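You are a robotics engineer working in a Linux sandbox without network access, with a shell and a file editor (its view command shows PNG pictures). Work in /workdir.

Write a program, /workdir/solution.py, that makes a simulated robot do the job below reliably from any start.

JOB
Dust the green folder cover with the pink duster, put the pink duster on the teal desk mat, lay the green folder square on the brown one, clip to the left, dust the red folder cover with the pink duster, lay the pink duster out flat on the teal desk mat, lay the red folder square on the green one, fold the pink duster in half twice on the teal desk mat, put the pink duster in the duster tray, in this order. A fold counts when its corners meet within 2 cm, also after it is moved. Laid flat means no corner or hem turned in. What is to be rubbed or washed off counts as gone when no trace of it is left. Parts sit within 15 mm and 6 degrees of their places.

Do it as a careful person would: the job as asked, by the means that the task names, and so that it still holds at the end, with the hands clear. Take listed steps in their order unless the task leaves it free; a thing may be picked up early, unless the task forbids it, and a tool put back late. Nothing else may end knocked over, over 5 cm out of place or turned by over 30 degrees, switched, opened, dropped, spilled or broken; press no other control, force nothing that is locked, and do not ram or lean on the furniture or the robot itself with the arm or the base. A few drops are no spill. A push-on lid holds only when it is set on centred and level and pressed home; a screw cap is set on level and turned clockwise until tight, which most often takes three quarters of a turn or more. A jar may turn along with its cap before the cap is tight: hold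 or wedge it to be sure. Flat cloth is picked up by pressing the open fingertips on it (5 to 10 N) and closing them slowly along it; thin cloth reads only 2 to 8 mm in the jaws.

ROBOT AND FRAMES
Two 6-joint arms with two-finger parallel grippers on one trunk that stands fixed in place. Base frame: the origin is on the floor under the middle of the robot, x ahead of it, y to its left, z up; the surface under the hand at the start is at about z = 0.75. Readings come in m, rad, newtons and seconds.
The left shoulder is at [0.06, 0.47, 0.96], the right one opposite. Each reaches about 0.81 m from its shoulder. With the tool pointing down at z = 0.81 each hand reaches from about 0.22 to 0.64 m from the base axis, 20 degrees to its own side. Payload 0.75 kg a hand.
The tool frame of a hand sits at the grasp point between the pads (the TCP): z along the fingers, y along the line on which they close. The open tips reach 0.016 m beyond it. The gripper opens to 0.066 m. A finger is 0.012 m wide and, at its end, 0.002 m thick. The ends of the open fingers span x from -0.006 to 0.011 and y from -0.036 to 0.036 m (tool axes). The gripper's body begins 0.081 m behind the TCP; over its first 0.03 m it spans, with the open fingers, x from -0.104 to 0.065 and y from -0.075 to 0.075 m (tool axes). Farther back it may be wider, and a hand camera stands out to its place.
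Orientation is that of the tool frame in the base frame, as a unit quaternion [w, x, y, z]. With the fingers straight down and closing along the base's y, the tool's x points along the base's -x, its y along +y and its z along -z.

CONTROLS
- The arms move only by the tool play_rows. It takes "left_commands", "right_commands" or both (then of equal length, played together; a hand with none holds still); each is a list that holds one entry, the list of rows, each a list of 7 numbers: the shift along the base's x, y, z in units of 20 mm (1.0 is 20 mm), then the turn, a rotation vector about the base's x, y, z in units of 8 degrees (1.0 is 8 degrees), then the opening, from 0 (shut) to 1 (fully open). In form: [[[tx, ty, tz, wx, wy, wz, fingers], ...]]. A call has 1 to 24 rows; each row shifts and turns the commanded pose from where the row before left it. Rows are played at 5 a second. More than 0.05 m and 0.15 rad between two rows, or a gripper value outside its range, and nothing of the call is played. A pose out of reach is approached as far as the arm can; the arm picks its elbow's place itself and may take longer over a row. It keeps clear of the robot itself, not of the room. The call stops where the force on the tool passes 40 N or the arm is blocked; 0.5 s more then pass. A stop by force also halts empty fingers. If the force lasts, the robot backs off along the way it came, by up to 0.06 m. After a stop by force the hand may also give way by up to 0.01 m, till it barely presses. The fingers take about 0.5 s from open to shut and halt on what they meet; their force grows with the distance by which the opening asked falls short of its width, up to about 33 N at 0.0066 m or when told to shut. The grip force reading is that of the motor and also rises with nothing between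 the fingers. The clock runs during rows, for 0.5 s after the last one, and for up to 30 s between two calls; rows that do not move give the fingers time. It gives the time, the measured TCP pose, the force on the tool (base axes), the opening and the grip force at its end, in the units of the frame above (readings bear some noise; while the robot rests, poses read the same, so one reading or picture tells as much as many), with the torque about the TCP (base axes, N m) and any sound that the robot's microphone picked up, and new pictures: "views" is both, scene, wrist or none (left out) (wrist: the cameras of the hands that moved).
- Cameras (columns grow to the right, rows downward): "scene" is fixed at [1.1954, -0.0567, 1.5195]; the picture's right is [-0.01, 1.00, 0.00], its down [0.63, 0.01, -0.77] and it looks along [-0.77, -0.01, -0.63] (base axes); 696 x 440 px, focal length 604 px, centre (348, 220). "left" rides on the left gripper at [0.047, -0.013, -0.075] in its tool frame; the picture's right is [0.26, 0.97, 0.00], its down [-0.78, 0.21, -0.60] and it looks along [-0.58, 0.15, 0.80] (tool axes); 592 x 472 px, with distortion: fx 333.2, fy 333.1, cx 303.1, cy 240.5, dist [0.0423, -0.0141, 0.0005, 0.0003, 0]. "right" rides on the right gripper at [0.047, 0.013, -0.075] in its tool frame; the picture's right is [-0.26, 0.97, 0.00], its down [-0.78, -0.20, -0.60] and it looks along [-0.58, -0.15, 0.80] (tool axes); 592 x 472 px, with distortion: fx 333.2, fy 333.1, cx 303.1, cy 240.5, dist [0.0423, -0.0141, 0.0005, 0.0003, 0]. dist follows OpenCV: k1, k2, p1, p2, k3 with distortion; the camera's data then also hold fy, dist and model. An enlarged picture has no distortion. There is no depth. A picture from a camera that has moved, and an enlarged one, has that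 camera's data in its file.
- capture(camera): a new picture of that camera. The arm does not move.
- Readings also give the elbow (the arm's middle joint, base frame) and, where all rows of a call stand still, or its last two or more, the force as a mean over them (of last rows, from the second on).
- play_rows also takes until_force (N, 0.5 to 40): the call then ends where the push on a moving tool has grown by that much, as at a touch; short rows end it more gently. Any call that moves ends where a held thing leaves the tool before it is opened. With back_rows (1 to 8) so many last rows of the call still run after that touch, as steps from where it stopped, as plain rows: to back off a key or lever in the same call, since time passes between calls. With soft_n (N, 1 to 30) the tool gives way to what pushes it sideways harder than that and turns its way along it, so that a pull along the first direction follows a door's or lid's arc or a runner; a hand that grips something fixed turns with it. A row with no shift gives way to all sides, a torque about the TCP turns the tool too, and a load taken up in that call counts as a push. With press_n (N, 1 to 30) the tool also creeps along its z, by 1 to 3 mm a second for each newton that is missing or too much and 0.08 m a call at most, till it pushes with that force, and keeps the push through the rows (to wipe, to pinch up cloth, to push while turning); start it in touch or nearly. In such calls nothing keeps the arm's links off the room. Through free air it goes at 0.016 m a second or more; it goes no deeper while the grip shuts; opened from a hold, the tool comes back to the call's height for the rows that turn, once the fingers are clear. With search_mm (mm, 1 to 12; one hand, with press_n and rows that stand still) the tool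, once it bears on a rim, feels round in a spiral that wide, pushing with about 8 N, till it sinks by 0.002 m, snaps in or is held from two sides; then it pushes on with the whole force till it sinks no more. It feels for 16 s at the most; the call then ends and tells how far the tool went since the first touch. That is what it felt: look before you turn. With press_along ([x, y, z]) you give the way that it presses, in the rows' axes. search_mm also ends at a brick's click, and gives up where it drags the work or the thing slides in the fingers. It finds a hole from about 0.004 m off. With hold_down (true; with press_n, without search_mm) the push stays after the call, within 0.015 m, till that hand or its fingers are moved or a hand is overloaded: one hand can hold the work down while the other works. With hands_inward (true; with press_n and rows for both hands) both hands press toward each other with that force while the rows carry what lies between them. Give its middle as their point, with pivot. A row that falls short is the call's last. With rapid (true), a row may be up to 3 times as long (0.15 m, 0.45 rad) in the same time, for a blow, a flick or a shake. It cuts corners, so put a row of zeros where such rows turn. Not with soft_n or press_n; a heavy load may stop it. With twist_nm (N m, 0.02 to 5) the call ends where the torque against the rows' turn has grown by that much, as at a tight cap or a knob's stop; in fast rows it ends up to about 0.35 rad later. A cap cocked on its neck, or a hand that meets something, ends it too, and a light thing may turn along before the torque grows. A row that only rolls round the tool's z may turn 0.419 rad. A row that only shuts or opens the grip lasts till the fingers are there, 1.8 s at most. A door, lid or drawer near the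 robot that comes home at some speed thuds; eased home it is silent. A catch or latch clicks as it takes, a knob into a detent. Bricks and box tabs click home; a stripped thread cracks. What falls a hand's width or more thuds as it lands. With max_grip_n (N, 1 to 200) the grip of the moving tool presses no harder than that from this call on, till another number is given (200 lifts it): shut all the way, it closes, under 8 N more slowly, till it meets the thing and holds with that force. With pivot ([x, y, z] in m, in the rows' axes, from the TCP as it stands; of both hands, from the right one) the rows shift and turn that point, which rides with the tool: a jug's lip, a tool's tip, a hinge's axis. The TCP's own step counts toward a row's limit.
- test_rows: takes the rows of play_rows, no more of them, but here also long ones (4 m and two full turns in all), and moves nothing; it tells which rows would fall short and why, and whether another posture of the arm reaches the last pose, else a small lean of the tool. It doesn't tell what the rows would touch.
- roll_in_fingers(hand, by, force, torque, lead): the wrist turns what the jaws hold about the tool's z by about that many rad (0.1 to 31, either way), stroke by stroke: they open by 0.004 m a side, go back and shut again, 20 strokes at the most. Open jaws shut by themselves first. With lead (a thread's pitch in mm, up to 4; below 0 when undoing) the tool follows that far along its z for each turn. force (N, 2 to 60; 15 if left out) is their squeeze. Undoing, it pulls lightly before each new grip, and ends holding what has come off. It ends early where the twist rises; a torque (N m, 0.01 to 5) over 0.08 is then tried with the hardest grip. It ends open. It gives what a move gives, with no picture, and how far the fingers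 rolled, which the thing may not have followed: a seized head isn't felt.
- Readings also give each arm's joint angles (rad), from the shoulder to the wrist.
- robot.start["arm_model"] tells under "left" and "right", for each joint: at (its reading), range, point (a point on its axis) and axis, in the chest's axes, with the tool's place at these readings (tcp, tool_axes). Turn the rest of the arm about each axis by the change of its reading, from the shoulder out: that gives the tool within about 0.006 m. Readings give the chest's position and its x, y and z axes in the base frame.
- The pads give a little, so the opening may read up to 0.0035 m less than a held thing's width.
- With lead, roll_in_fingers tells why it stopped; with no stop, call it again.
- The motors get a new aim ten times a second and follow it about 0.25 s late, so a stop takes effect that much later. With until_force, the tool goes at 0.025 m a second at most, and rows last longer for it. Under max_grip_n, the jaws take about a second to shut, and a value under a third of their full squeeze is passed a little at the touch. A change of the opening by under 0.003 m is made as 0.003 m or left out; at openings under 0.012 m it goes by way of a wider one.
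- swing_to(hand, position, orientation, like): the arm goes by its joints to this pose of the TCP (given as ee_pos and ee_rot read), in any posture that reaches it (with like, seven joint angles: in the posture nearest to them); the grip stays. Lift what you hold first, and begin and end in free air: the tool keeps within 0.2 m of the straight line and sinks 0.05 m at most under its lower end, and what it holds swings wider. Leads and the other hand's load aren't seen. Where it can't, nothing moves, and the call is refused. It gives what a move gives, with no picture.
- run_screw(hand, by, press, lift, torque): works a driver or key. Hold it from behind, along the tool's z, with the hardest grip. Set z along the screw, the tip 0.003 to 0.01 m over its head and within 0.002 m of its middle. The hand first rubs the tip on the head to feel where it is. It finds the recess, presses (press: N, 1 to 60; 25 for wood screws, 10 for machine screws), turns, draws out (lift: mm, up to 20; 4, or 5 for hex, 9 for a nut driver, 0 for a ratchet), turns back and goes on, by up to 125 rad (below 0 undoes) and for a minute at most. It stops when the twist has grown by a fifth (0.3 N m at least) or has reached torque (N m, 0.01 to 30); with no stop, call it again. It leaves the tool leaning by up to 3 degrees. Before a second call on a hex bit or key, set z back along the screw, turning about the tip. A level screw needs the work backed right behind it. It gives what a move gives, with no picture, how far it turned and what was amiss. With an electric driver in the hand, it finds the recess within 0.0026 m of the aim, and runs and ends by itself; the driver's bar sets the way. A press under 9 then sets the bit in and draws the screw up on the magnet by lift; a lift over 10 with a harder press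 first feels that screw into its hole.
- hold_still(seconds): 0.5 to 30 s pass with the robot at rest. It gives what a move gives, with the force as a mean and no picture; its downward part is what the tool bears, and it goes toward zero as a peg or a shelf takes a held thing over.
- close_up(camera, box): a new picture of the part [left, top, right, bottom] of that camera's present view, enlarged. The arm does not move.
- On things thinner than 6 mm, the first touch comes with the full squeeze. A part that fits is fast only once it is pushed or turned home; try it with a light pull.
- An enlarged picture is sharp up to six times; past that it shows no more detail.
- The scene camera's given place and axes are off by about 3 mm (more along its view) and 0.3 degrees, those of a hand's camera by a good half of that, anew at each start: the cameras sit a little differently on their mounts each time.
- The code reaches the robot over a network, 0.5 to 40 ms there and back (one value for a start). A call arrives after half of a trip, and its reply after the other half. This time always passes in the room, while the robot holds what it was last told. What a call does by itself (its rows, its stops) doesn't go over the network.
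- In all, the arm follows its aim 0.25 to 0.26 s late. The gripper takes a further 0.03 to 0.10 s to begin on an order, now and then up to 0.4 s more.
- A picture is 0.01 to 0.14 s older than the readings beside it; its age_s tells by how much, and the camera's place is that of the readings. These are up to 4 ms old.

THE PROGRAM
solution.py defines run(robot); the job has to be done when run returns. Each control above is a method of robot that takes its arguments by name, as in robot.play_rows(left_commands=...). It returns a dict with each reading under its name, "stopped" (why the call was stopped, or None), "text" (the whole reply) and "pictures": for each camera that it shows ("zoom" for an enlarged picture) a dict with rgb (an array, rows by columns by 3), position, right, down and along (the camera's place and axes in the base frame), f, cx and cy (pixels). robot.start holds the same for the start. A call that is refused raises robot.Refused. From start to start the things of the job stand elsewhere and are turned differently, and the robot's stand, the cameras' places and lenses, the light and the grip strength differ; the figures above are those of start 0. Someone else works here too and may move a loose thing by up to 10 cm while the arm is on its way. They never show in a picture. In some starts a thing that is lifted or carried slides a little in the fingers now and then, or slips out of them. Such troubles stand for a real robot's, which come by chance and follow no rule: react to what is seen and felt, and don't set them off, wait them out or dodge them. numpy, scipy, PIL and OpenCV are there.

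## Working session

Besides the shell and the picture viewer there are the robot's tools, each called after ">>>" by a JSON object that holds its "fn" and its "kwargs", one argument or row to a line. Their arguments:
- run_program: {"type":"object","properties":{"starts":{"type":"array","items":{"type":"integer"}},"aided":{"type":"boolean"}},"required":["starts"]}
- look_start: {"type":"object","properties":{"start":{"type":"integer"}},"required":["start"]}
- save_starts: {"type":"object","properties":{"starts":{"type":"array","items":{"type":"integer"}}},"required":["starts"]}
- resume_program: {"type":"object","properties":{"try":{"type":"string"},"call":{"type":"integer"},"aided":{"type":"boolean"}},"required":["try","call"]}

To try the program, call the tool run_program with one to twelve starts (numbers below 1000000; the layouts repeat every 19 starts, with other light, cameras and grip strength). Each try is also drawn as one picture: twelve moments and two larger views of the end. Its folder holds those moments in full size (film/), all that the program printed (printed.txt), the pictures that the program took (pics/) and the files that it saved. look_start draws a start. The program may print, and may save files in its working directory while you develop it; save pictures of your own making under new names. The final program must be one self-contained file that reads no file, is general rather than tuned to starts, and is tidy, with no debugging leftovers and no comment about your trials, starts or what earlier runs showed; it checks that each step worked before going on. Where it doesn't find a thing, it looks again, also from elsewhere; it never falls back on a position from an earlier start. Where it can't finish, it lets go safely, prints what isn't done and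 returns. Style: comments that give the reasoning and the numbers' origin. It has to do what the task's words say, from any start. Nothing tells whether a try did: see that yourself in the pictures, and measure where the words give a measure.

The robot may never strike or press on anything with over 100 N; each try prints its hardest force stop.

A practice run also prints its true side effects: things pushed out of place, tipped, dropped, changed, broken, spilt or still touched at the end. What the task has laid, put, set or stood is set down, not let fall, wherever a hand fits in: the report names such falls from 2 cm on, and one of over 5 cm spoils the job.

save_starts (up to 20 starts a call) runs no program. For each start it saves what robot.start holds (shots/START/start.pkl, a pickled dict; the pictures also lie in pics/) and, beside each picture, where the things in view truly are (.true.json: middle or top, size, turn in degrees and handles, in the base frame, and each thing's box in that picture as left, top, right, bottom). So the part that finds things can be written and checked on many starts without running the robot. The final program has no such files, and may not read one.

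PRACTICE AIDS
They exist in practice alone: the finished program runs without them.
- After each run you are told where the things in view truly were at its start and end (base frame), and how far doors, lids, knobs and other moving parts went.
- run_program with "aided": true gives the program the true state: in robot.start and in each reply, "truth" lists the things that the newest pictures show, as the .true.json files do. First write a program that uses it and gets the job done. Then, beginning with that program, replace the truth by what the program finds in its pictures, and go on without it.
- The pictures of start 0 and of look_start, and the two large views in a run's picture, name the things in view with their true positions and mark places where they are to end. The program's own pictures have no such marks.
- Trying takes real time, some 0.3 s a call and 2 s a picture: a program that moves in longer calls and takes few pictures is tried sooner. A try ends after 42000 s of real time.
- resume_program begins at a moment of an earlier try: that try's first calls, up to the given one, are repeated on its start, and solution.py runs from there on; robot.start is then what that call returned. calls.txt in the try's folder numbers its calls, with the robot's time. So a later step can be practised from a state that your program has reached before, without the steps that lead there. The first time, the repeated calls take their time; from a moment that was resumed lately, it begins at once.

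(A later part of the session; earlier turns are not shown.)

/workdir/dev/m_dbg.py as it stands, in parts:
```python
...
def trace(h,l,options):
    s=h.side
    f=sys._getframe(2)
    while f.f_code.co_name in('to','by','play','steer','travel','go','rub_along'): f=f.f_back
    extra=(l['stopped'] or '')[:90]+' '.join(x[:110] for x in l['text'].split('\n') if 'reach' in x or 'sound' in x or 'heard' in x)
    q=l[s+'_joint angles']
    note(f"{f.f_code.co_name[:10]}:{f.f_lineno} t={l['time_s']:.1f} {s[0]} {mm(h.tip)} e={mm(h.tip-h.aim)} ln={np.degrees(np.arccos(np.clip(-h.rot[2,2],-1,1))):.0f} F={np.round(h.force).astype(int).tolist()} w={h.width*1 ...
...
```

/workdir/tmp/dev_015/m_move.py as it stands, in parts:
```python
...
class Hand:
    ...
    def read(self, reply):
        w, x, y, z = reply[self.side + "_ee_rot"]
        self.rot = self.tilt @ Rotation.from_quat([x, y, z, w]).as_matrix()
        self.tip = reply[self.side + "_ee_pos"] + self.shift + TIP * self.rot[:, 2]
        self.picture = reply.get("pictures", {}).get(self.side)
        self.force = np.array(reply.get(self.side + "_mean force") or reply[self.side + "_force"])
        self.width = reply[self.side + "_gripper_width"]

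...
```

```bash
cd /workdir; sed -n 44,75p runs/016_start1913/trace.txt | grep " l " | cut -c1-120; echo; sed -n 324,374p runs/016_start1913/trace.txt | cut -c1-150; echo; sed -n 309,328p runs/016_start1902/trace.txt | cut -c1-150
```

```text
wipe:969 t=25.6 l [539 289 824] e=[-5 -4 13] ln=1 F=[-13 4 13] w=3.0 g=32  
wipe:979 t=29.1 l [340 344 827] e=[0 3 4] ln=1 F=[6 -2 -2] w=2.3 g=33  
wipe:979 t=31.6 l [644 309 824] e=[-4 -6 8] ln=8 F=[-15 3 7] w=2.3 g=33  
wipe:979 t=34.4 l [341 291 827] e=[1 3 3] ln=1 F=[6 -4 -2] w=2.3 g=33  
wipe:979 t=36.9 l [643 257 824] e=[-6 -4 7] ln=12 F=[-15 5 6] w=2.3 g=33  
wipe:979 t=39.5 l [340 240 827] e=[0 4 3] ln=1 F=[7 -4 -2] w=2.3 g=33  
wipe:979 t=42.1 l [640 203 824] e=[-8 -6 7] ln=17 F=[-17 6 6] w=2.3 g=33  
wipe:979 t=44.6 l [342 185 826] e=[2 2 2] ln=1 F=[6 -6 0] w=2.3 g=33  
wipe:979 t=48.4 l [338 190 826] e=[-2 7 7] ln=1 F=[-5 6 4] w=2.3 g=33  
wipe:979 t=53.9 l [647 187 823] e=[-1 4 5] ln=20 F=[-6 4 3] w=2.4 g=33  
wipe:979 t=59.2 l [646 309 820] e=[-2 8 1] ln=9 F=[11 -2 6] w=2.5 g=33  
wipe:979 t=60.4 l [644 334 821] e=[-5 -6 1] ln=6 F=[-19 2 0] w=2.5 g=33  
wipe:979 t=65.3 l [336 339 826] e=[-4 -1 3] ln=1 F=[6 -4 -2] w=2.4 g=33  
wipe:979 t=69.6 l [338 192 823] e=[-2 9 4] ln=1 F=[-4 6 3] w=2.4 g=33  
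hold_aside:952 t=71.0 l [338 190 911] e=[-2 7 -8] ln=2 F=[0 0 -5] w=2.4 g=33  
hold_aside:953 t=73.9 l [182 125 1162] e=[2 -5 -1] ln=8 F=[3 -10 7] w=2.4 g=33  

dust:993 t=410.4 l [520 325 822] e=[-6 3 -2] ln=2 F=[-10 2 2] w=2.4 g=33  
dust:993 t=410.4 r [416 137 884] e=[-2 -2 -10] ln=35 F=[-12 -16 -1] w=2.5 g=28  
# moved? red [0 0 0] 0.62
wipe:969 t=411.6 l [543 321 803] e=[-3 -1 6] ln=1 F=[-12 2 9] w=2.4 g=33  
wipe:969 t=411.6 r [432 140 858] e=[-3 -1 -9] ln=37 F=[-2 -5 2] w=2.5 g=29  
wipe:979 t=413.9 l [648 356 803] e=[0 0 0] ln=6 F=[-17 1 8] w=2.4 g=33  right hand out of reach approached as far as the arm can: row 8 (row 8: joint 
wipe:979 t=413.9 r [511 189 853] e=[0 0 0] ln=73 F=[-4 -2 8] w=2.5 g=28  right hand out of reach approached as far as the arm can: row 8 (row 8: joint
wipe:979 t=414.6 l [652 359 803] e=[0 0 0] ln=6 F=[10 -5 11] w=2.4 g=33  right hand out of reach approached as far as the arm can: row 1 (row 1: joint
wipe:979 t=414.6 r [514 188 855] e=[0 0 0] ln=74 F=[-3 -2 9] w=2.5 g=28  right hand out of reach approached as far as the arm can: row 1 (row 1: joint
wipe:979 t=417.4 l [353 392 803] e=[10 21 1] ln=1 F=[8 -1 6] w=2.4 g=34  
wipe:979 t=417.4 r [280 161 855] e=[5 -9 -16] ln=34 F=[1 0 -6] w=2.4 g=28  
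wipe:979 t=420.2 l [652 358 802] e=[2 17 7] ln=7 F=[-17 2 13] w=2.4 g=33  
wipe:979 t=420.2 r [527 164 867] e=[1 -6 1] ln=68 F=[-11 -4 7] w=2.4 g=28  
wipe:979 t=423.1 l [356 338 803] e=[14 20 2] ln=2 F=[9 -2 11] w=2.4 g=33  
wipe:979 t=423.1 r [277 115 867] e=[6 -3 -4] ln=35 F=[5 12 -3] w=2.4 g=28  
wipe:979 t=425.6 l [650 303 803] e=[0 15 7] ln=11 F=[-13 3 13] w=2.4 g=33  
wipe:979 t=425.6 r [521 117 868] e=[2 -4 3] ln=49 F=[-13 -14 0] w=2.4 g=28  
wipe:979 t=428.5 l [355 287 804] e=[13 22 3] ln=2 F=[8 -3 9] w=2.4 g=33  
wipe:979 t=428.5 r [271 61 871] e=[6 -6 0] ln=35 F=[5 11 -3] w=2.4 g=28  
wipe:979 t=431.1 l [649 262 798] e=[-1 26 3] ln=15 F=[-14 5 11] w=2.4 g=32  
wipe:979 t=431.1 r [515 68 870] e=[2 -5 5] ln=37 F=[-12 -13 0] w=2.4 g=28  
wipe:979 t=433.6 l [342 239 790] e=[2 26 -11] ln=2 F=[6 -5 -4] w=2.4 g=33  
wipe:979 t=433.6 r [267 14 876] e=[7 -3 5] ln=35 F=[5 9 -2] w=2.4 g=28  
wipe:979 t=437.3 l [338 243 790] e=[-3 30 -6] ln=2 F=[-5 5 2] w=2.4 g=33  
wipe:979 t=437.3 r [263 15 869] e=[3 -1 4] ln=35 F=[3 10 -3] w=2.4 g=28  
wipe:979 t=442.6 l [645 237 782] e=[-4 27 -14] ln=15 F=[-17 7 2] w=2.4 g=33  heard: thud thud thud
wipe:979 t=442.6 r [512 48 859] e=[2 -2 -7] ln=35 F=[14 15 -1] w=2.4 g=28  heard: thud thud thud
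wipe:979 t=445.3 l [645 381 784] e=[0 0 0] ln=5 F=[-10 0 2] w=2.4 g=33  right hand out of reach approached as far as the arm can: row 9 (row 9: joint 
wipe:979 t=445.3 r [531 181 867] e=[0 0 0] ln=77 F=[0 -4 9] w=2.4 g=28 q4=1.9 right hand out of reach approached as far as the arm can: row 9 (row 9: 
wipe:979 t=446.0 l [650 378 794] e=[0 0 0] ln=5 F=[-10 1 -1] w=2.4 g=33  right hand out of reach approached as far as the arm can: row 1 (row 1: joint
wipe:979 t=446.0 r [533 181 870] e=[0 0 0] ln=78 F=[1 1 1] w=2.4 g=28 q4=2.1 right hand out of reach approached as far as the arm can: row 1 (row 1: j
wipe:979 t=448.9 l [652 352 802] e=[0 0 0] ln=7 F=[-10 2 1] w=2.4 g=33  right hand out of reach approached as far as the arm can: row 8 (row 8: the ar
wipe:979 t=448.9 r [525 177 868] e=[0 0 0] ln=74 F=[-3 -2 7] w=2.4 g=28  right hand out of reach approached as far as the arm can: row 8 (row 8: the a
wipe:979 t=449.8 l [651 368 800] e=[0 0 0] ln=6 F=[-18 3 1] w=2.4 g=33  right hand out of reach approached as far as the arm can: row 1 (row 1: joint 
wipe:979 t=449.8 r [526 184 867] e=[0 0 0] ln=76 F=[-2 -3 9] w=2.4 g=28  right hand out of reach approached as far as the arm can: row 1 (row 1: joint
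wipe:979 t=450.5 l [651 368 799] e=[0 0 0] ln=6 F=[-18 3 1] w=2.4 g=33  right hand out of reach approached as far as the arm can: row 1 (row 1: joint 
wipe:979 t=450.5 r [526 184 867] e=[0 0 0] ln=76 F=[0 -1 3] w=2.4 g=28  right hand out of reach approached as far as the arm can: row 1 (row 1: joint 
wipe:979 t=453.2 l [652 354 796] e=[0 0 0] ln=7 F=[10 -2 0] w=2.4 g=33  right hand out of reach approached as far as the arm can: row 8 (row 8: joint 
wipe:979 t=453.2 r [524 179 869] e=[0 0 0] ln=74 F=[-4 -2 9] w=2.4 g=28  right hand out of reach approached as far as the arm can: row 8 (row 8: joint
wipe:979 t=454.1 l [650 367 795] e=[0 0 0] ln=6 F=[4 -2 1] w=2.4 g=33  right hand out of reach approached as far as the arm can: row 1 (row 1: joint 2
wipe:979 t=454.1 r [526 186 870] e=[0 0 0] ln=77 F=[-1 -3 8] w=2.4 g=28  right hand out of reach approached as far as the arm can: row 1 (row 1: joint
wipe:979 t=454.9 l [649 367 798] e=[0 0 0] ln=5 F=[-11 2 -1] w=2.4 g=32  right hand out of reach approached as far as the arm can: row 1 (row 1: joint
wipe:979 t=454.9 r [526 186 871] e=[0 0 0] ln=77 F=[0 -1 6] w=2.4 g=28 q4=1.8 right hand out of reach approached as far as the arm can: row 1 (row 1: 
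wipe:979 t=460.4 l [347 371 812] e=[4 0 14] ln=1 F=[6 -3 -3] w=2.4 g=33  
wipe:979 t=460.4 r [274 165 869] e=[-1 -5 1] ln=35 F=[-4 -14 1] w=2.4 g=28  
wipe:979 t=464.7 l [343 219 814] e=[2 7 13] ln=1 F=[-5 4 1] w=2.4 g=33  
wipe:979 t=464.7 r [256 20 872] e=[-4 4 2] ln=35 F=[2 11 -2] w=2.4 g=28  
hold_aside:952 t=466.1 l [344 220 904] e=[3 7 3] ln=1 F=[1 0 -5] w=2.4 g=33  
hold_aside:952 t=466.1 r [255 17 967] e=[-5 0 -3] ln=34 F=[-2 1 -4] w=2.4 g=28  
hold_aside:953 t=469.2 l [189 129 1173] e=[9 -1 10] ln=10 F=[4 -10 8] w=2.4 g=34  
hold_aside:953 t=469.2 r [182 -124 1172] e=[2 7 9] ln=9 F=[3 9 7] w=2.4 g=28  

dust:993 t=386.8 l [485 331 823] e=[-7 -3 -1] ln=2 F=[-10 2 2] w=2.3 g=33  
dust:993 t=386.8 r [390 144 885] e=[-1 -3 -9] ln=33 F=[-4 -7 1] w=2.3 g=33  
# moved? red [1 0 0] 0.59
wipe:969 t=388.1 l [507 326 807] e=[-5 -7 10] ln=1 F=[-13 2 16] w=2.3 g=33  
wipe:969 t=388.1 r [408 146 858] e=[0 -2 -9] ln=34 F=[4 7 2] w=2.3 g=33  
wipe:979 t=390.0 l [595 359 808] e=[0 0 0] ln=2 F=[-15 0 10] w=2.3 g=33  right hand out of reach approached as far as the arm can: row 7 (row 7: the a
wipe:979 t=390.0 r [482 192 856] e=[0 0 0] ln=68 F=[1 -8 8] w=2.3 g=33  right hand out of reach approached as far as the arm can: row 7 (row 7: the ar
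wipe:979 t=391.1 l [618 371 808] e=[0 0 0] ln=1 F=[-15 -2 16] w=2.3 g=33  right hand out of reach approached as far as the arm can: row 1 (row 1: join
wipe:979 t=391.1 r [492 199 866] e=[0 0 0] ln=73 F=[0 -2 9] w=2.3 g=32  right hand out of reach approached as far as the arm can: row 1 (row 1: joint 
wipe:979 t=391.9 l [618 371 807] e=[0 0 0] ln=1 F=[0 -7 15] w=2.3 g=33  right hand out of reach approached as far as the arm can: row 1 (row 1: joint 
wipe:979 t=391.9 r [493 199 869] e=[0 0 0] ln=74 F=[0 -1 4] w=2.3 g=33  right hand out of reach approached as far as the arm can: row 1 (row 1: joint 
wipe:979 t=393.8 l [334 405 807] e=[27 27 2] ln=3 F=[17 -8 20] w=2.3 g=32  
wipe:979 t=393.8 r [252 168 858] e=[4 -6 -18] ln=34 F=[2 3 -7] w=2.3 g=33  
wipe:979 t=395.2 l [331 387 807] e=[0 0 0] ln=3 F=[5 -4 2] w=2.3 g=33  stopped in row 5 (left hand): the force on the tool passed its limit at 50 N (t
wipe:979 t=395.2 r [253 149 864] e=[0 0 0] ln=35 F=[-1 -8 -3] w=2.3 g=33  stopped in row 5 (left hand): the force on the tool passed its limit at 50 N
Traceback (most recent call last):
  File "solution.py" line 618 in step
    try: return f(*a) or True
                ~^^^^
  File "solution.py" line 996 in dust
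```

```bash
cd /workdir; grep -n "###\|## wiped\|## find\|moved?\|Error\|Failed\|Blocked" runs/016_start1901/trace.txt | cut -c1-170 | head -70; ls runs/016_start1901 runs/016_start1901/film | head -120
```

```text
3:## find from_scene teal [487 -87 754] -1.0 1.0
4:### dust ('green' 0.813)
5:## find from_scene green [442 272 813] 3.9 0.99
6:## find from_scene teal [487 -87 754] -1.0 1.0
12:# moved? teal [0 0 0] 1.0
40:## find from_scene green [442 272 813] 3.9 0.99
43:# moved? green [0 0 0] 0.68
74:## find from_scene green [442 272 813] 4.0 0.99
75:## wiped green[444 272 806]4/0 red f[443 299 792]3/0
81:# moved? green [0 0 0] 0.68
112:## find from_scene green [442 272 813] 4.0 0.99
113:## wiped green[445 272 806]4/0 red f[443 300 792]3/0
119:# moved? green [0 0 0] 0.68
150:## find from_scene green [442 273 813] 4.1 0.99
151:## wiped green[445 272 806]4/0 red f[443 300 792]3/0
157:# moved? green [0 0 0] 0.7
260:## find from_scene green [442 274 813] 4.4 0.99
261:## wiped green[445 274 806]4/0 red f[443 301 792]3/0
267:# moved? green [0 0 0] 0.68
342:## find from_scene green [443 275 813] 4.6 0.99
343:## wiped green[445 274 806]4/0 red f[443 301 792]3/0
349:# moved? green [0 0 0] 0.69
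378:## find from_scene green [442 275 813] 4.6 0.99
379:## wiped green[445 274 806]4/0 red f[443 301 792]3/0
383:### lay_flat 
396:### stack ('green' 0.813 'brown' 0.778)
397:## find from_scene brown [480 -421 778] 0.9 0.97
398:## find from_scene green [442 275 813] 4.5 0.99
400:# moved? green [0 0 0] 0.99
414:## find from_scene brown [480 -421 778] 0.9 0.97
415:## find from_scene green [450 251 813] 6.3 0.99
417:# moved? green [0 0 0] 0.93
435:## find from_scene green [477 -455 792] 5.0 0.98
448:## find from_scene green [487 -415 792] 0.4 0.98
460:## find from_scene green [473 -413 792] -0.9 0.98
472:## find from_scene green [475 -419 792] 0.6 0.98
474:### dust ('red' 0.799)
475:## find from_scene red [440 301 799] 2.9 0.99
476:## find from_scene teal [487 -87 754] -1.0 0.99
481:# moved? teal [0 0 0] 0.99
509:## find from_scene red [440 301 799] 3.0 0.99
512:# moved? red [0 0 0] 0.67
545:## find from_scene red [440 301 799] 3.0 0.99
546:## wiped red f[443 300 792]3/0
552:# moved? red [0 0 0] 0.7
585:## find from_scene red [378 290 799] -12.7 0.89
586:## wiped red f[380 290 792]-13/0
592:# moved? red [0 0 0] 0.57
623:## find from_scene red [378 290 799] -12.7 0.89
624:## wiped red f[380 290 792]-13/0
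630:# moved? red [0 0 0] 0.57
697:## find from_scene red [378 291 799] -12.3 0.87
698:## wiped red f[380 290 792]-13/0
704:# moved? red [0 0 0] 0.58
767:## find from_scene red [378 291 799] -12.3 0.89
768:## wiped red f[380 291 792]-13/0
774:# moved? red [0 0 0] 0.57
789:## find from_scene red [379 291 799] -12.3 0.88
790:## wiped red f[380 291 792]-13/0
796:# moved? red [0 0 0] 0.55
815:## find from_scene red [379 291 799] -12.3 0.89
816:## wiped red f[381 291 792]-13/0
825:    raise Failed(f"dust is left on the {colour} cover")
826:<run_path>.Failed: dust is left on the red cover
832:### lay_flat 
833:## find from_scene teal [487 -88 754] -1.0 0.99
845:    raise Failed("the duster is not on the mat")
846:<run_path>.Failed: the duster is not on the mat
852:### stack ('red' 0.799 'green' 0.792)
853:## find from_scene red [379 291 799] -12.3 0.89
runs/016_start1901:
calls.txt
film
film.png
pics
printed.txt
solution.py
trace.txt
v001_wrist_left.pkl
v001_wrist_left.png
v002_wrist_right.pkl
v002_wrist_right.png
v003_cover_scene.pkl
v003_cover_scene.png
v004_cover_scene.pkl
v004_cover_scene.png
v005_cover_scene.pkl
v005_cover_scene.png
v006_cover_scene.pkl
v006_cover_scene.png
v007_cover_scene.pkl
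v007_cover_scene.png
v008_cover_scene.pkl
v008_cover_scene.png
v009_cover_scene.pkl
v009_cover_scene.png
v010_wrist_left.pkl
v010_wrist_left.png
v011_wrist_right.pkl
v011_wrist_right.png
v012_cover_scene.pkl
v012_cover_scene.png
v013_cover_scene.pkl
v013_cover_scene.png
v014_cover_scene.pkl
v014_cover_scene.png
v015_cover_scene.pkl
v015_cover_scene.png
v016_cover_scene.pkl
v016_cover_scene.png
v017_cover_scene.pkl
v017_cover_scene.png
v018_cover_scene.pkl
v018_cover_scene.png
v019_cover_scene.pkl
v019_cover_scene.png

runs/016_start1901/film:
00_0s.png
01_37s.png
02_77s.png
03_132s.png
04_211s.png
05_332s.png
06_465s.png
07_631s.png
08_774s.png
09_960s.png
10_1124s.png
11_1256s.png
```

```bash
cd /workdir; head -c 1500 runs/016_start1913/calls.txt; echo; grep -rhi "out of reach" runs/0*/printed.txt runs/0*/calls.txt 2>/dev/null | cut -c1-600 | sort | uniq | head -8; grep -rh "commanded pose" runs/0*/trace.txt runs/0*/printed.txt | cut -c1-500 | sort | uniq | head -8
```

```text
1 4.0 s play_rows
2 4.0 s capture
3 4.2 s close_up
4 4.3 s close_up
5 4.3 s capture
6 4.6 s close_up
7 4.7 s close_up
8 4.7 s close_up
9 4.8 s close_up
10 7.6 s play_rows
11 7.6 s close_up
12 7.7 s close_up
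13 8.9 s play_rows
14 10.2 s play_rows
15 11.4 s play_rows
16 14.5 s play_rows
17 14.5 s close_up
18 15.8 s play_rows
19 17.2 s play_rows
20 20.3 s play_rows
21 20.3 s close_up
22 20.4 s close_up
23 24.4 s play_rows
24 24.4 s close_up
25 25.6 s play_rows
26 29.1 s play_rows
27 31.6 s play_rows
28 34.4 s play_rows
29 36.9 s play_rows
30 39.5 s play_rows
31 42.1 s play_rows
32 44.6 s play_rows
33 48.4 s play_rows
34 53.9 s play_rows
35 59.2 s play_rows
36 60.4 s play_rows
37 65.3 s play_rows
38 69.6 s play_rows
39 71.0 s play_rows
40 73.9 s play_rows
41 73.9 s close_up
42 74.0 s close_up
43 74.0 s close_up
44 78.0 s play_rows
45 78.0 s close_up
46 79.4 s play_rows
47 83.9 s play_rows
48 87.7 s play_rows
49 91.6 s play_rows
50 95.3 s play_rows
51 99.2 s play_rows
52 103.0 s play_rows
53 106.9 s play_rows
54 110.7 s play_rows
55 114.4 s play_rows
56 118.2 s play_rows
57 123.0 s play_rows
58 127.1 s play_rows
59 132.1 s play_rows
60 136.2 s play_rows
61 141.5 s play_rows
62 146.2 s play_rows
63 151.4 s play_rows
64 156.4 s play_rows
65 158.0 s play_rows
66 161.9 s play_rows
67 161.9 s close_up
68 162.0 s close_up
69 162.0 s close_up
70 166.0 s play_rows
71 166.0 s close_up
72 167.4 s play_rows
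73 171.9 s play_rows
74 175.6 s play_rows
75 179.6 s play_rows
76 183.3 s play_rows
7
expD:291 rt=135 t=14.1 l tip=[476 -19 833] e=[0 0 0] lean=51 F=[0 0 3] w=5.4 g=21 left hand out of reach, approached as far as the arm can: row 9 (row 9: the arm can't take that pose from this
run:202 rt=12 t=2.7 l tip=[407   7 848] e=[0 0 0] lean=14 F=[-7 14  0] w=54.9 g=0 left hand out of reach, approached as far as the arm can: row 10 (row 10: the arm would meet the other arm; sh
run:204 rt=17 t=4.0 l tip=[410   6 848] e=[0 0 0] lean=14 F=[-2  4  1] w=0.0 g=26 left hand out of reach, approached as far as the arm can: row 1 (row 1: the arm would meet the other arm; shor
run:210 rt=217 t=15.2 l tip=[389  53 922] e=[0 0 0] lean=7 F=[-9 15 -3] w=3.8 g=33 left hand out of reach, approached as far as the arm can: row 11 (row 11: the arm would meet the other arm; sh
run:210 rt=311 t=21.3 l tip=[431  39 917] e=[0 0 0] lean=5 F=[-11  13  -3] w=4.8 g=28 left hand out of reach, approached as far as the arm can: row 12 (row 12: the arm would meet the other arm; sh
run:210 rt=71 t=13.0 l tip=[419   6 925] e=[0 0 0] lean=18 F=[-7 15 -2] w=0.0 g=25 left hand out of reach, approached as far as the arm can: row 11 (row 11: the arm would meet the other arm; sh
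<run_path>.Blocked: stopped in row 1 (left hand): the arm was blocked (hand on the other arm); the commanded pose is now the measured one
<run_path>.Blocked: stopped in row 1 (right hand): the force on the tool passed its limit at 40 N (the readings are from after the stop); the commanded pose is now the measured one
<run_path>.Blocked: stopped in row 10 (right hand): the force on the tool passed its limit at 40 N (the readings are from after the stop) (hand on the other arm); the commanded pose is now the measured one
<run_path>.Blocked: stopped in row 14 (right hand): the force on the tool passed its limit at 54 N (the readings are from after the stop); the commanded pose is now the measured one
<run_path>.Blocked: stopped in row 15 (right hand): the force on the tool passed its limit at 48 N (the readings are from after the stop); the commanded pose is now the measured one
<run_path>.Blocked: stopped in row 2 (left hand): the force on the tool passed its limit at 40 N (the readings are from after the stop); the commanded pose is now the measured one
<run_path>.Blocked: stopped in row 2 (right hand): the force on the tool passed its limit at 40 N (the readings are from after the stop); the commanded pose is now the measured one
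<run_path>.Blocked: stopped in row 2 (right hand): the force on the tool passed its limit at 42 N (the readings are from after the stop); the commanded pose is now the measured one
```

```bash
cd /workdir; for s in runs/016_*; do echo $s $(grep -c "out of reach" $s/trace.txt); grep "out of reach" $s/trace.txt | awk '{print $1, $3}' | sort | uniq -c | tr '\n' ';'; echo; done; sed -n 553,584p runs/016_start1901/trace.txt | cut -c1-130
```

```text
runs/016_start1900 0

runs/016_start1901 44
      9 park:656 l;      9 park:656 r;      8 pick:1236 r;      6 slide_out:1208 l;      6 slide_out:1208 r;      6 slide_out:1212 r;
runs/016_start1902 15
      1 hover:811 l;      1 hover:811 r;      1 park:656 l;      1 park:656 r;      2 pick:1229 r;      3 pick:1236 r;      3 wipe:979 l;      3 wipe:979 r;
runs/016_start1903 8
      1 let_go:836 l;      1 let_go:836 r;      3 pinch:820 l;      3 pinch:820 r;
runs/016_start1904 0

runs/016_start1905 0

runs/016_start1906 0

runs/016_start1909 1
      1 put:1264 r;
runs/016_start1910 0

runs/016_start1911 0

runs/016_start1913 20
     10 wipe:979 l;     10 wipe:979 r;
runs/016_start1915 0

wipe:969 t=770.8 l [487 331 804] e=[-1 -2 7] ln=1 F=[-10 2 5] w=3.3 g=5  
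wipe:969 t=770.8 r [388 144 860] e=[-1 -3 -7] ln=33 F=[-8 -14 0] w=2.6 g=17  
wipe:979 t=774.3 l [289 370 810] e=[7 1 8] ln=1 F=[6 -2 -2] w=3.3 g=5  
wipe:979 t=774.3 r [247 161 852] e=[7 -4 -20] ln=33 F=[4 13 -4] w=2.6 g=18  
wipe:979 t=776.9 l [588 356 804] e=[-3 -4 7] ln=1 F=[-14 2 5] w=3.3 g=5  
wipe:979 t=776.9 r [478 174 855] e=[1 -7 -12] ln=53 F=[-11 -15 2] w=2.6 g=17  
wipe:979 t=779.6 l [296 319 817] e=[10 2 12] ln=1 F=[6 -3 -3] w=3.3 g=5  
wipe:979 t=779.6 r [244 112 860] e=[4 -1 -15] ln=33 F=[4 11 -4] w=2.6 g=18  
wipe:979 t=782.3 l [599 299 806] e=[5 -8 9] ln=1 F=[-18 4 9] w=3.3 g=6  
wipe:979 t=782.3 r [478 127 859] e=[4 -5 -8] ln=37 F=[-12 -17 0] w=2.6 g=18  
wipe:979 t=784.8 l [297 266 813] e=[9 2 3] ln=1 F=[6 -3 -3] w=3.3 g=5  
wipe:979 t=784.8 r [246 60 870] e=[6 -2 -10] ln=33 F=[4 10 -2] w=2.6 g=18  
wipe:979 t=787.4 l [597 248 796] e=[0 -6 -2] ln=1 F=[-17 6 1] w=3.3 g=5  
wipe:979 t=787.4 r [470 79 859] e=[-1 -5 -9] ln=33 F=[-10 -11 1] w=2.6 g=18  
wipe:979 t=789.9 l [301 215 812] e=[10 3 2] ln=0 F=[7 -6 -3] w=3.3 g=5  
wipe:979 t=789.9 r [245 10 872] e=[5 -1 -8] ln=33 F=[3 9 -2] w=2.6 g=18  
wipe:979 t=793.6 l [295 219 810] e=[4 7 6] ln=0 F=[-5 6 1] w=3.3 g=5  
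wipe:979 t=793.6 r [245 9 866] e=[5 -2 -8] ln=33 F=[2 8 -3] w=2.6 g=18  
wipe:979 t=798.5 l [599 226 795] e=[0 -2 0] ln=2 F=[-19 8 1] w=3.3 g=6  
wipe:979 t=798.5 r [470 56 846] e=[1 -4 -19] ln=32 F=[10 11 -2] w=2.6 g=18  
wipe:979 t=804.2 l [553 385 793] e=[3 1 -3] ln=1 F=[14 -3 -2] w=2.6 g=25  
wipe:979 t=804.2 r [450 193 842] e=[6 -7 -24] ln=52 F=[-4 -10 -1] w=2.6 g=17  
wipe:979 t=806.5 l [591 382 789] e=[1 -3 -9] ln=2 F=[17 -4 -4] w=2.6 g=25  
wipe:979 t=806.5 r [488 200 862] e=[10 -5 -5] ln=68 F=[-1 2 2] w=2.6 g=17  
wipe:979 t=811.5 l [290 368 816] e=[7 -2 8] ln=0 F=[7 -3 -2] w=2.6 g=25  
wipe:979 t=811.5 r [246 157 871] e=[6 -8 -7] ln=33 F=[-3 -12 1] w=2.6 g=18  
wipe:979 t=815.8 l [293 220 809] e=[3 8 4] ln=0 F=[-5 6 3] w=2.6 g=25  
wipe:979 t=815.8 r [243 10 870] e=[3 -1 -5] ln=33 F=[2 8 -4] w=2.6 g=18  
hold_aside:952 t=817.1 l [294 218 903] e=[3 6 -1] ln=1 F=[-1 0 -5] w=2.6 g=25  
hold_aside:952 t=817.1 r [242 6 961] e=[2 -5 -14] ln=32 F=[0 1 -4] w=2.6 g=17  
hold_aside:953 t=820.2 l [192 128 1166] e=[12 -3 3] ln=9 F=[3 -10 8] w=2.6 g=25  
hold_aside:953 t=820.2 r [187 -126 1163] e=[7 4 0] ln=7 F=[4 10 6] w=2.6 g=18  
```

```bash
cd /workdir; for s in runs/016_*; do echo $s; grep "### dust\|## wiped" $s/trace.txt | sed 's/## wiped //; s/red f/r/; s/green\[/g[/; s/### dust//' | awk '{printf "%s | ", substr($0,1,21)}'; echo; done
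```

```text
runs/016_start1900
 ('green' 0.813) | g[445 249 806]-2/0 r[ | g[446 248 806]-1/0 r[ | g[447 248 806]-1/0 r[ | g[447 248 806]-1/0 r[ |  ('red' 0.799) | r[448 276 792]-2/0 | r[449 274 792]-2/0 | r[450 274 792]-1/0 | 
runs/016_start1901
 ('green' 0.813) | g[444 272 806]4/0 r[4 | g[445 272 806]4/0 r[4 | g[445 272 806]4/0 r[4 | g[445 274 806]4/0 r[4 | g[445 274 806]4/0 r[4 | g[445 274 806]4/0 r[4 |  ('red' 0.799) | r[443 300 792]3/0 | r[380 290 792]-13/0 | r[380 290 792]-13/0 | r[380 290 792]-13/0 | r[380 291 792]-13/0 | r[380 291 792]-13/0 | r[381 291 792]-13/0 | 
runs/016_start1902
 ('green' 0.813) | g[464 272 806]1/0 r[4 | g[465 272 806]2/0 r[4 | g[466 272 806]2/0 r[4 |  ('red' 0.799) | 
runs/016_start1903
 ('green' 0.813) | g[436 217 806]5/0 r[4 | g[437 216 806]6/0 r[4 | g[438 216 806]6/0 r[4 | g[442 215 806]6/0 r[4 | g[445 214 806]7/0 r[4 | g[445 213 806]7/0 r[4 | g[448 210 806]7/0 r[4 | 
runs/016_start1904
 ('green' 0.813) | g[387 151 806]-2/0 r[ | g[387 151 806]-1/0 r[ | g[388 151 806]-1/0 r[ | g[388 151 806]-1/0 r[ | g[389 151 806]0/0 r[3 | g[389 151 806]0/0 r[3 |  ('red' 0.799) | r[389 179 792]-2/0 | r[389 179 792]-2/0 | r[390 179 792]-2/0 | r[390 179 792]-2/0 | r[390 179 792]-2/0 | r[390 179 792]-2/0 | r[390 179 792]-2/0 | 
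runs/016_start1905
 ('green' 0.813) | g[400 188 806]0/0 r[4 | g[401 187 806]0/0 r[4 | g[401 187 806]0/0 r[4 | g[401 187 806]0/0 r[4 | g[402 187 806]0/0 r[4 | g[401 186 806]0/0 r[4 | g[402 186 806]0/0 r[4 |  ('red' 0.799) | r[403 214 792]-1/0 | r[404 212 792]-1/0 | r[404 211 792]-1/0 | 
runs/016_start1906
 ('green' 0.813) | g[412 170 806]-1/0 r[ | g[412 171 806]-1/0 r[ | g[412 171 806]-1/0 r[ | g[412 171 806]-1/0 r[ | g[413 171 806]-1/0 r[ | g[413 171 806]-1/0 r[ | g[413 171 806]-1/0 r[ |  ('red' 0.799) | 
runs/016_start1909
 ('green' 0.813) | g[451 164 806]5/0 r[4 | g[451 164 806]6/0 r[4 | g[451 164 806]6/0 r[4 | 
runs/016_start1910
 ('green' 0.813) | g[386 101 806]1/0 r[3 | g[387 100 806]1/0 r[3 | g[388 99 806]2/0 r[38 | g[388 98 806]1/0 r[38 |  ('red' 0.799) | r[387 127 792]0/0 | r[388 126 792]0/0 | r[388 126 792]1/0 | 
runs/016_start1911
 ('green' 0.813) | g[504 257 806]0/0 r[5 | g[504 257 806]0/0 r[5 | g[504 258 806]0/0 r[5 | 
runs/016_start1913
 ('green' 0.813) | g[499 256 806]0/0 r[5 | g[500 256 806]0/0 r[5 | g[500 256 806]0/0 r[5 |  ('red' 0.799) | 
runs/016_start1915
 ('green' 0.813) | g[440 225 806]3/0 r[4 | g[442 223 806]3/0 r[4 | g[445 220 806]4/0 r[4 | g[446 221 806]4/0 r[4 | g[446 221 806]4/0 r[4 | g[447 220 806]4/0 r[4 |  ('red' 0.799) | r[444 249 792]2/0 | r[444 249 792]2/0 | r[444 249 792]2/0 | 
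```

```bash
cd /workdir; cat > /tmp/w.py <<'E'
import re,glob,numpy as np
for f in sorted(glob.glob('runs/016_*/trace.txt')):
    L=open(f).read().split('\n'); out=[]; col=None; n=0
    for l in L:
        if l.startswith('### dust'): col=l.split("'")[1]; n=0; top=813 if col=='green' else 799; out=[]
        m=re.match(r'wipe:\d+ t=\S+ l \[(\S+) (\S+) (\S+)\] e=\[(\S+) (\S+) (\S+)\] ln=(\d+) F=\[(\S+) (\S+) (\S+)\] w=(\S+) g=(\d+)',l)
        if m and n==0: v=[float(x) for x in m.groups()]; out.append(f"{v[2]-top:.0f}/{v[5]:.0f}/{v[9]:.0f}")
        if l.startswith('## wiped') and n==0: n=1; print(f[14:18],col[0],' '.join(f'{o:9}' for o in out[:14]))
E
python /tmp/w.py
```

```text
1900 g 9/11/11   11/5/-2   9/8/8     13/5/-3   9/8/8     12/3/-2   10/8/7    11/1/0    10/6/5    10/6/7    9/3/7     10/3/1    10/6/8   
1900 r 8/10/14   8/3/-1    7/8/10    8/2/1     7/7/10    8/2/0     7/7/10    8/2/1     7/6/9     7/6/9     6/3/8     8/3/-1    7/6/11   
1901 g 5/7/6     9/6/-1    5/7/4     11/6/-1   5/7/6     9/2/-3    5/7/4     10/3/-2   6/4/2     4/6/4     5/4/6     13/8/-2   9/5/2    
1901 r 8/10/10   15/9/-2   7/6/6     14/4/-4   7/7/4     17/7/-4   -1/-1/1   15/4/-2   9/3/0     4/7/5     4/7/6     4/5/6     14/7/-2   11/6/1   
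1902 g 10/12/15  14/6/2    11/8/10   12/2/-3   10/7/6    11/2/-2   10/7/7    10/1/0    9/5/6     9/5/9     8/3/6     8/3/6     11/4/-1   9/6/4    
1903 g 9/11/15   12/6/1    9/7/11    9/1/2     9/7/8     8/1/4     7/5/10    8/2/1     8/7/10    8/7/8     9/4/8     9/4/0     7/6/15   
1904 g 10/12/14  13/3/0    10/5/8    12/1/0    9/4/4     11/0/-2   9/4/4     10/0/0    9/4/8     8/4/6     8/4/6     7/0/5     12/2/-2   9/4/4    
1904 r 7/9/10    11/4/-3   7/4/6     10/2/-4   7/5/7     10/1/-2   7/5/6     9/0/-1    9/5/3     7/5/5     6/1/5     14/6/-2   10/4/1   
1905 g 11/13/15  15/7/1    13/9/10   14/3/-2   12/7/7    13/2/-1   13/7/7    11/0/-1   9/5/6     9/4/6     9/1/5     11/3/-2   7/4/4    
1905 r 7/9/12    9/4/-2    7/7/8     10/5/-3   8/7/7     8/1/-2    7/7/8     7/1/-1    6/6/7     7/6/8     8/4/6     8/4/-1    6/6/5    
1906 g 9/11/12   13/6/-3   10/8/6    15/6/-2   11/7/7    13/2/-2   9/6/6     12/2/-1   10/6/5    8/5/3     7/2/4     12/3/-3   8/4/6    
1909 g 10/12/12  12/4/-2   10/6/6    12/3/-2   10/6/6    11/2/0    10/7/6    11/2/2    10/7/5    10/6/5    11/7/4    9/2/4     11/3/-3   10/7/5   
1910 g 4/6/9     4/3/4     4/7/10    4/3/5     4/7/11    4/3/4     6/8/10    4/3/8     4/7/12    6/8/9     7/9/11    4/1/7     4/2/5     4/8/10   
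1910 r 7/9/9     8/3/0     7/7/6     9/3/0     7/6/7     8/2/1     8/7/10    7/2/4     7/7/5     7/7/7     8/8/9     7/2/7     7/2/0     7/7/9    
1911 g 4/6/7     6/1/0     5/6/6     7/2/-3    6/6/6     7/1/-1    6/6/5     6/0/-1    7/6/2     7/6/4     6/2/1     6/2/1     11/6/-3   8/4/0    
1913 g 11/13/13  14/4/-2   11/8/7    14/3/-2   11/7/6    14/3/-2   11/7/6    13/2/0    13/7/4    10/5/3    7/1/6     8/1/0     13/3/-2   10/4/3   
1915 g 7/9/15    9/4/1     7/7/8     7/2/1     7/7/9     7/2/2     7/7/9     7/2/4     6/6/12    7/6/14    7/3/8     7/3/1     6/7/13   
1915 r 6/8/8     10/6/-3   6/7/7     10/4/-2   6/7/8     9/2/-3    6/7/8     7/1/-1    6/6/5     7/7/6     6/4/5     9/5/-3    7/6/4    
```

```bash
cd /workdir; for s in 1909 1911; do echo == $s; n=$(grep -n "### stack" runs/016_start$s/trace.txt | head -1 | cut -d: -f1); sed -n "$n,+75p" runs/016_start$s/trace.txt | grep -v "^  \|^Trace" | cut -c1-200 | head -64; done
```

```text
== 1909
### stack ('green' 0.813 'brown' 0.778)
## find from_scene brown [426 -525 778] 0.8 0.93
## find from_scene green [447 158 813] 5.8 0.99
slide_out:1208 t=275.8 l [377 302 1018] e=[-5 0 5] ln=2 F=[-8 3 -4] w=65.9 g=0  
# moved? green [0 0 0] 0.98
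push:1177 t=277.8 l [440 205 856] e=[-2 1 8] ln=1 F=[1 1 3] w=65.9 g=0  
push:1178 t=278.9 l [443 204 825] e=[-2 2 8] ln=0 F=[1 0 2] w=65.9 g=0  
push:1179 t=280.1 l [445 204 817] e=[0 2 18] ln=1 F=[-2 1 18] w=64.7 g=0  
push:1182 t=282.2 l [427 302 851] e=[-5 -1 0] ln=1 F=[8 -4 -3] w=65.9 g=0  
push:1183 t=283.3 l [433 302 834] e=[-4 -2 9] ln=1 F=[0 -1 2] w=65.9 g=0  
push:1184 t=284.4 l [433 301 812] e=[-5 3 7] ln=0 F=[-3 2 3] w=65.9 g=0  
push:1187 t=285.3 l [433 285 810] e=[-6 4 6] ln=0 F=[-6 4 2] w=65.9 g=0  
push:1187 t=286.3 l [437 271 811] e=[-6 7 5] ln=0 F=[-6 6 2] w=65.9 g=0  
push:1187 t=287.2 l [439 254 811] e=[-4 8 6] ln=0 F=[-8 6 4] w=65.7 g=0  
push:1188 t=288.9 l [433 275 921] e=[-7 -1 -5] ln=1 F=[0 -1 -5] w=65.9 g=0  
## slid green[462 136 806]8/0 red f[450 191 792]4/0 tray[451 176 767]4/0
park:656 t=291.2 l [161 219 1027] e=[1 -1 7] ln=1 F=[3 -5 2] w=65.9 g=0  
park:656 t=291.2 r [161 -218 1026] e=[1 2 6] ln=1 F=[4 6 2] w=65.7 g=0  
## find from_scene brown [426 -525 778] 0.8 0.94
## find from_scene green [458 130 813] 8.4 0.98
pick:1224 t=295.3 r [455 -44 861] e=[-2 2 7] ln=56 F=[2 1 3] w=59.6 g=0  
# moved? green [0 0 0] 0.87
pick:1227 t=296.5 r [457 -21 824] e=[-3 -5 1] ln=55 F=[-7 -6 3] w=59.6 g=0  
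pick:1228 t=297.8 r [459 18 808] e=[-3 -5 1] ln=55 F=[-10 -7 4] w=59.6 g=0  
pick:1229 t=298.9 r [466 34 804] e=[4 -7 8] ln=56 F=[-7 -9 9] w=60.3 g=1  
## tab green[463 143 806]9/0 red f[450 191 792]5/0 tray[451 176 767]4/0
pick:1236 t=302.6 r [454 52 864] e=[2 -5 -16] ln=70 F=[7 5 -6] w=15.5 g=20 q4=1.8 
## raised green[455 155 829]7/12 red f[450 191 792]5/0 tray[451 176 767]4/0
pick:1241 t=303.8 r [451 43 909] e=[-4 1 -26] ln=69 F=[11 10 -10] w=14.1 g=15  
put:1247 t=309.1 r [415 -652 938] e=[-1 5 1] ln=71 F=[-6 9 -2] w=15.5 g=20  
## carried green[434 -562 873]1/30 brown[430 -525 771]1/0 grey [430 -525 757]0/0
put:1249 t=310.2 r [415 -656 901] e=[-1 5 5] ln=71 F=[-6 7 1] w=14.7 g=18  
put:1251 t=311.9 r [415 -659 862] e=[-2 3 8] ln=72 F=[-7 5 4] w=14.3 g=17  
put:1257 t=314.1 r [416 -677 786] e=[-1 -1 16] ln=58 F=[1 -7 10] w=44.7 g=4  
put:1262 t=314.8 r [416 -677 786] e=[-1 -9 23] ln=56 F=[2 -11 17] w=45.4 g=6  
## lowered green[436 -570 785]-2/0 brown[430 -525 771]1/0 grey [430 -525 757]0/0
put:1264 t=317.0 r [416 -676 788] e=[0 0 0] ln=56 F=[-3 4 1] w=50.4 g=0  right hand out of reach approached as far as the arm can: row 1 (row 1: the arm can't take that pose from thi
put:1264 t=318.0 r [416 -677 787] e=[0 0 0] ln=56 F=[-1 0 1] w=50.6 g=0  stopped in row 3 (right hand): the force on the tool passed its limit at 48 N (the reading
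<run_path>.Blocked: stopped in row 3 (right hand): the force on the tool passed its limit at 48 N (the readings are from after the stop); the commanded pose is now the measured one

step:623 t=319.3 l [159 220 1026] e=[-1 0 6] ln=1 F=[1 -1 0] w=65.9 g=0  
step:623 t=321.1 r [410 -743 791] e=[9 13 4] ln=56 F=[-8 15 10] w=64.3 g=0  
park:656 t=326.4 l [162 220 1026] e=[2 0 6] ln=1 F=[3 -5 1] w=65.9 g=0  
park:656 t=326.4 r [173 -247 1019] e=[3 -9 1] ln=3 F=[-2 -5 -4] w=65.7 g=0  
park:656 t=327.1 l [162 220 1026] e=[2 0 6] ln=1 F=[3 -4 1] w=65.9 g=0  
park:656 t=327.1 r [162 -229 1021] e=[2 -9 1] ln=1 F=[-3 -5 -5] w=65.7 g=0  
### fold_twice 
## find from_scene teal [445 -198 754] 1.8 0.98
## scene [[324 -53 757] [321 -345 757] [588 -345 757] [582 -47 757]] 0.99 0.767 
# err scene [-2 1] [-1 -1] [-1 3] [-2 2]
hover:811 t=330.1 l [320 -75 868] e=[-4 1 1] ln=9 F=[-5 9 0] w=65.9 g=0  
hover:811 t=330.1 r [324 -333 872] e=[2 -4 5] ln=10 F=[0 2 3] w=65.7 g=0  
# moved? teal [0 0 0] 0.99
# cal left 72 [0 -1 0] [0.2 0.1 0.1]
# cal right 97 [0 0 1] [-0.2  0.1  0. ]
## wrist [[324 -53 757] [321 -345 757] [588 -345 757] [582 -47 757]] 0.99 0.767 
# err wrist [-1 -1] [1 -1]
pinch:817 t=331.4 l [323 -79 812] e=[-2 -1 5] ln=9 F=[0 -1 2] w=32.5 g=0  
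pinch:817 t=331.4 r [327 -332 813] e=[2 -3 6] ln=10 F=[1 1 3] w=32.1 g=0  
# off low left [-2 -1 55] w 32.5
# off low right [2 -3 56] w 32.1
pinch:819 t=332.5 l [325 -77 779] e=[-4 0 4] ln=10 F=[1 -2 3] w=32.5 g=0  
pinch:819 t=332.5 r [325 -332 778] e=[3 -6 5] ln=9 F=[1 -1 4] w=32.1 g=0  
pinch:820 t=333.6 l [327 -77 762] e=[-2 1 5] ln=10 F=[1 -1 7] w=32.5 g=0  
== 1911
### stack ('green' 0.813 'brown' 0.778)
## find from_scene brown [490 -423 778] 0.6 0.66
## find from_scene green [516 257 813] 0.7 0.97
slide_out:1208 t=273.1 l [463 406 1014] e=[-2 0 1] ln=2 F=[-7 1 -4] w=66.0 g=0  
# moved? green [0 0 0] 0.97
push:1177 t=275.1 l [516 304 855] e=[1 1 7] ln=2 F=[1 0 2] w=66.0 g=0  
push:1178 t=276.3 l [516 304 823] e=[1 2 4] ln=0 F=[1 0 3] w=66.0 g=0  
push:1179 t=277.2 l [516 304 816] e=[1 3 13] ln=0 F=[-5 4 15] w=66.0 g=0  
push:1182 t=279.4 l [512 399 845] e=[-2 -4 -5] ln=1 F=[9 -2 -2] w=66.0 g=0  
push:1183 t=280.3 l [517 405 835] e=[0 -2 6] ln=1 F=[0 0 2] w=66.0 g=0  
push:1184 t=281.6 l [515 399 811] e=[0 2 5] ln=0 F=[1 0 3] w=66.0 g=0  
push:1187 t=282.6 l [510 386 806] e=[-4 3 1] ln=1 F=[-8 4 2] w=66.0 g=0  
push:1187 t=283.7 l [516 363 809] e=[-3 7 0] ln=0 F=[-9 5 2] w=66.0 g=0  
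push:1187 t=284.9 l [516 343 810] e=[-2 9 0] ln=0 F=[-8 5 1] w=66.0 g=0  
push:1187 t=286.0 l [516 322 811] e=[-2 10 2] ln=0 F=[-8 5 2] w=66.0 g=0  
push:1188 t=287.8 l [512 342 917] e=[-5 0 -12] ln=1 F=[0 0 -4] w=66.0 g=0  
## slid green[513 197 806]2/0 red f[504 285 792]-1/0 tray[504 269 767]-1/0
park:656 t=290.6 l [163 218 1024] e=[3 -2 4] ln=1 F=[2 -6 2] w=66.0 g=0  
park:656 t=290.6 r [159 -220 1029] e=[-1 0 9] ln=1 F=[4 5 2] w=65.5 g=0  
## find from_scene brown [490 -423 778] 0.6 0.66
## find from_scene green [525 197 813] 2.3 0.98
pick:1224 t=295.2 r [505 23 857] e=[-1 3 4] ln=56 F=[2 1 5] w=59.5 g=0  
# moved? green [0 0 0] 0.9
pick:1227 t=296.5 r [508 46 826] e=[-3 -4 0] ln=55 F=[-9 -8 2] w=59.5 g=0  
pick:1228 t=297.8 r [516 87 807] e=[-2 -3 -1] ln=55 F=[-11 -9 3] w=59.5 g=0  
pick:1229 t=298.8 r [517 100 798] e=[-2 -6 0] ln=55 F=[-11 -10 5] w=59.7 g=0  
## tab green[513 198 806]2/0 red f[504 285 792]-1/0 tray[504 270 767]-1/0
pick:1236 t=302.5 r [516 118 862] e=[-1 -5 -26] ln=69 F=[13 11 -8] w=16.5 g=17  
## raised green[512 214 829]1/12 red f[504 285 792]-1/0 tray[504 270 767]-1/0
pick:1241 t=304.2 r [510 110 914] e=[-8 3 -29] ln=69 F=[11 11 -8] w=14.0 g=22  
put:1247 t=309.4 r [477 -551 945] e=[-2 3 2] ln=71 F=[-7 6 -2] w=14.5 g=21  
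## carried green[469 -470 865]5/31 brown[479 -428 771]0/0 grey [480 -426 757]0/0
put:1249 t=310.9 r [479 -557 901] e=[-3 0 7] ln=71 F=[-6 2 4] w=15.2 g=22  
put:1251 t=312.6 r [480 -557 860] e=[-2 -3 8] ln=71 F=[0 -4 2] w=16.0 g=22  
put:1257 t=314.9 r [480 -568 791] e=[-3 0 23] ln=59 F=[-4 -3 20] w=47.0 g=8  
put:1262 t=315.9 r [481 -572 787] e=[-2 -5 30] ln=56 F=[-6 -6 28] w=43.5 g=0  
## lowered green[474 -474 814]2/21 brown[479 -428 771]0/0 grey [480 -426 757]0/0
put:1264 t=317.1 r [481 -568 792] e=[0 0 0] ln=56 F=[-3 3 4] w=56.5 g=0  stopped in row 3 (right hand): the force on the tool passed its limit at 46 N (the reading
<run_path>.Blocked: stopped in row 3 (right hand): the force on the tool passed its limit at 46 N (the readings are from after the stop); the commanded pose is now the measured one

step:623 t=318.5 l [162 220 1023] e=[2 0 3] ln=1 F=[1 -2 1] w=66.0 g=0  
step:623 t=320.2 r [476 -634 795] e=[8 13 3] ln=57 F=[-8 12 9] w=64.5 g=0  
park:656 t=325.6 l [163 218 1023] e=[3 -2 3] ln=1 F=[3 -5 2] w=66.0 g=0  
park:656 t=325.6 r [163 -228 1021] e=[3 -8 1] ln=0 F=[-2 -5 -3] w=66.0 g=0  
### fold_twice 
## find from_scene teal [491 -85 754] -0.2 0.99
## scene [[354 64 757] [342 -233 757] [610 -238 757] [610 50 758]] 1.0 0.766 
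# err scene [-2 2] [-2 0] [-1 1] [1 4]
hover:811 t=328.3 l [368 43 869] e=[-1 -2 1] ln=8 F=[1 -1 3] w=66.0 g=0  
hover:811 t=328.3 r [360 -216 875] e=[2 -3 7] ln=9 F=[0 1 3] w=66.0 g=0  
# moved? teal [0 0 0] 0.99
# cal left 83 [0 0 -1] [0.  0.1 0. ]
# cal right 98 [1 0 0] [-0.4 -0.  -0.1]
## wrist [[354 64 757] [342 -233 757] [610 -238 757] [610 50 758]] 1.0 0.766 
# err wrist [-1 -2] [0 1]
pinch:817 t=329.8 l [371 40 810] e=[0 -2 2] ln=8 F=[0 -1 3] w=32.0 g=0  
pinch:817 t=329.8 r [362 -216 813] e=[2 -4 5] ln=9 F=[2 1 3] w=32.5 g=0  
# off low left [0 -2 52] w 32.0
# off low right [2 -4 55] w 32.5
pinch:819 t=330.9 l [373 45 780] e=[3 1 3] ln=9 F=[1 -2 3] w=32.0 g=0  
pinch:819 t=330.9 r [362 -216 779] e=[3 -7 5] ln=9 F=[0 0 2] w=32.5 g=0  
pinch:820 t=332.0 l [372 44 761] e=[4 3 4] ln=9 F=[1 -1 3] w=32.0 g=0  
pinch:820 t=332.0 r [361 -212 761] e=[3 -7 5] ln=9 F=[0 0 4] w=32.5 g=0  
# off down left [1 2 4] w 32.0
```

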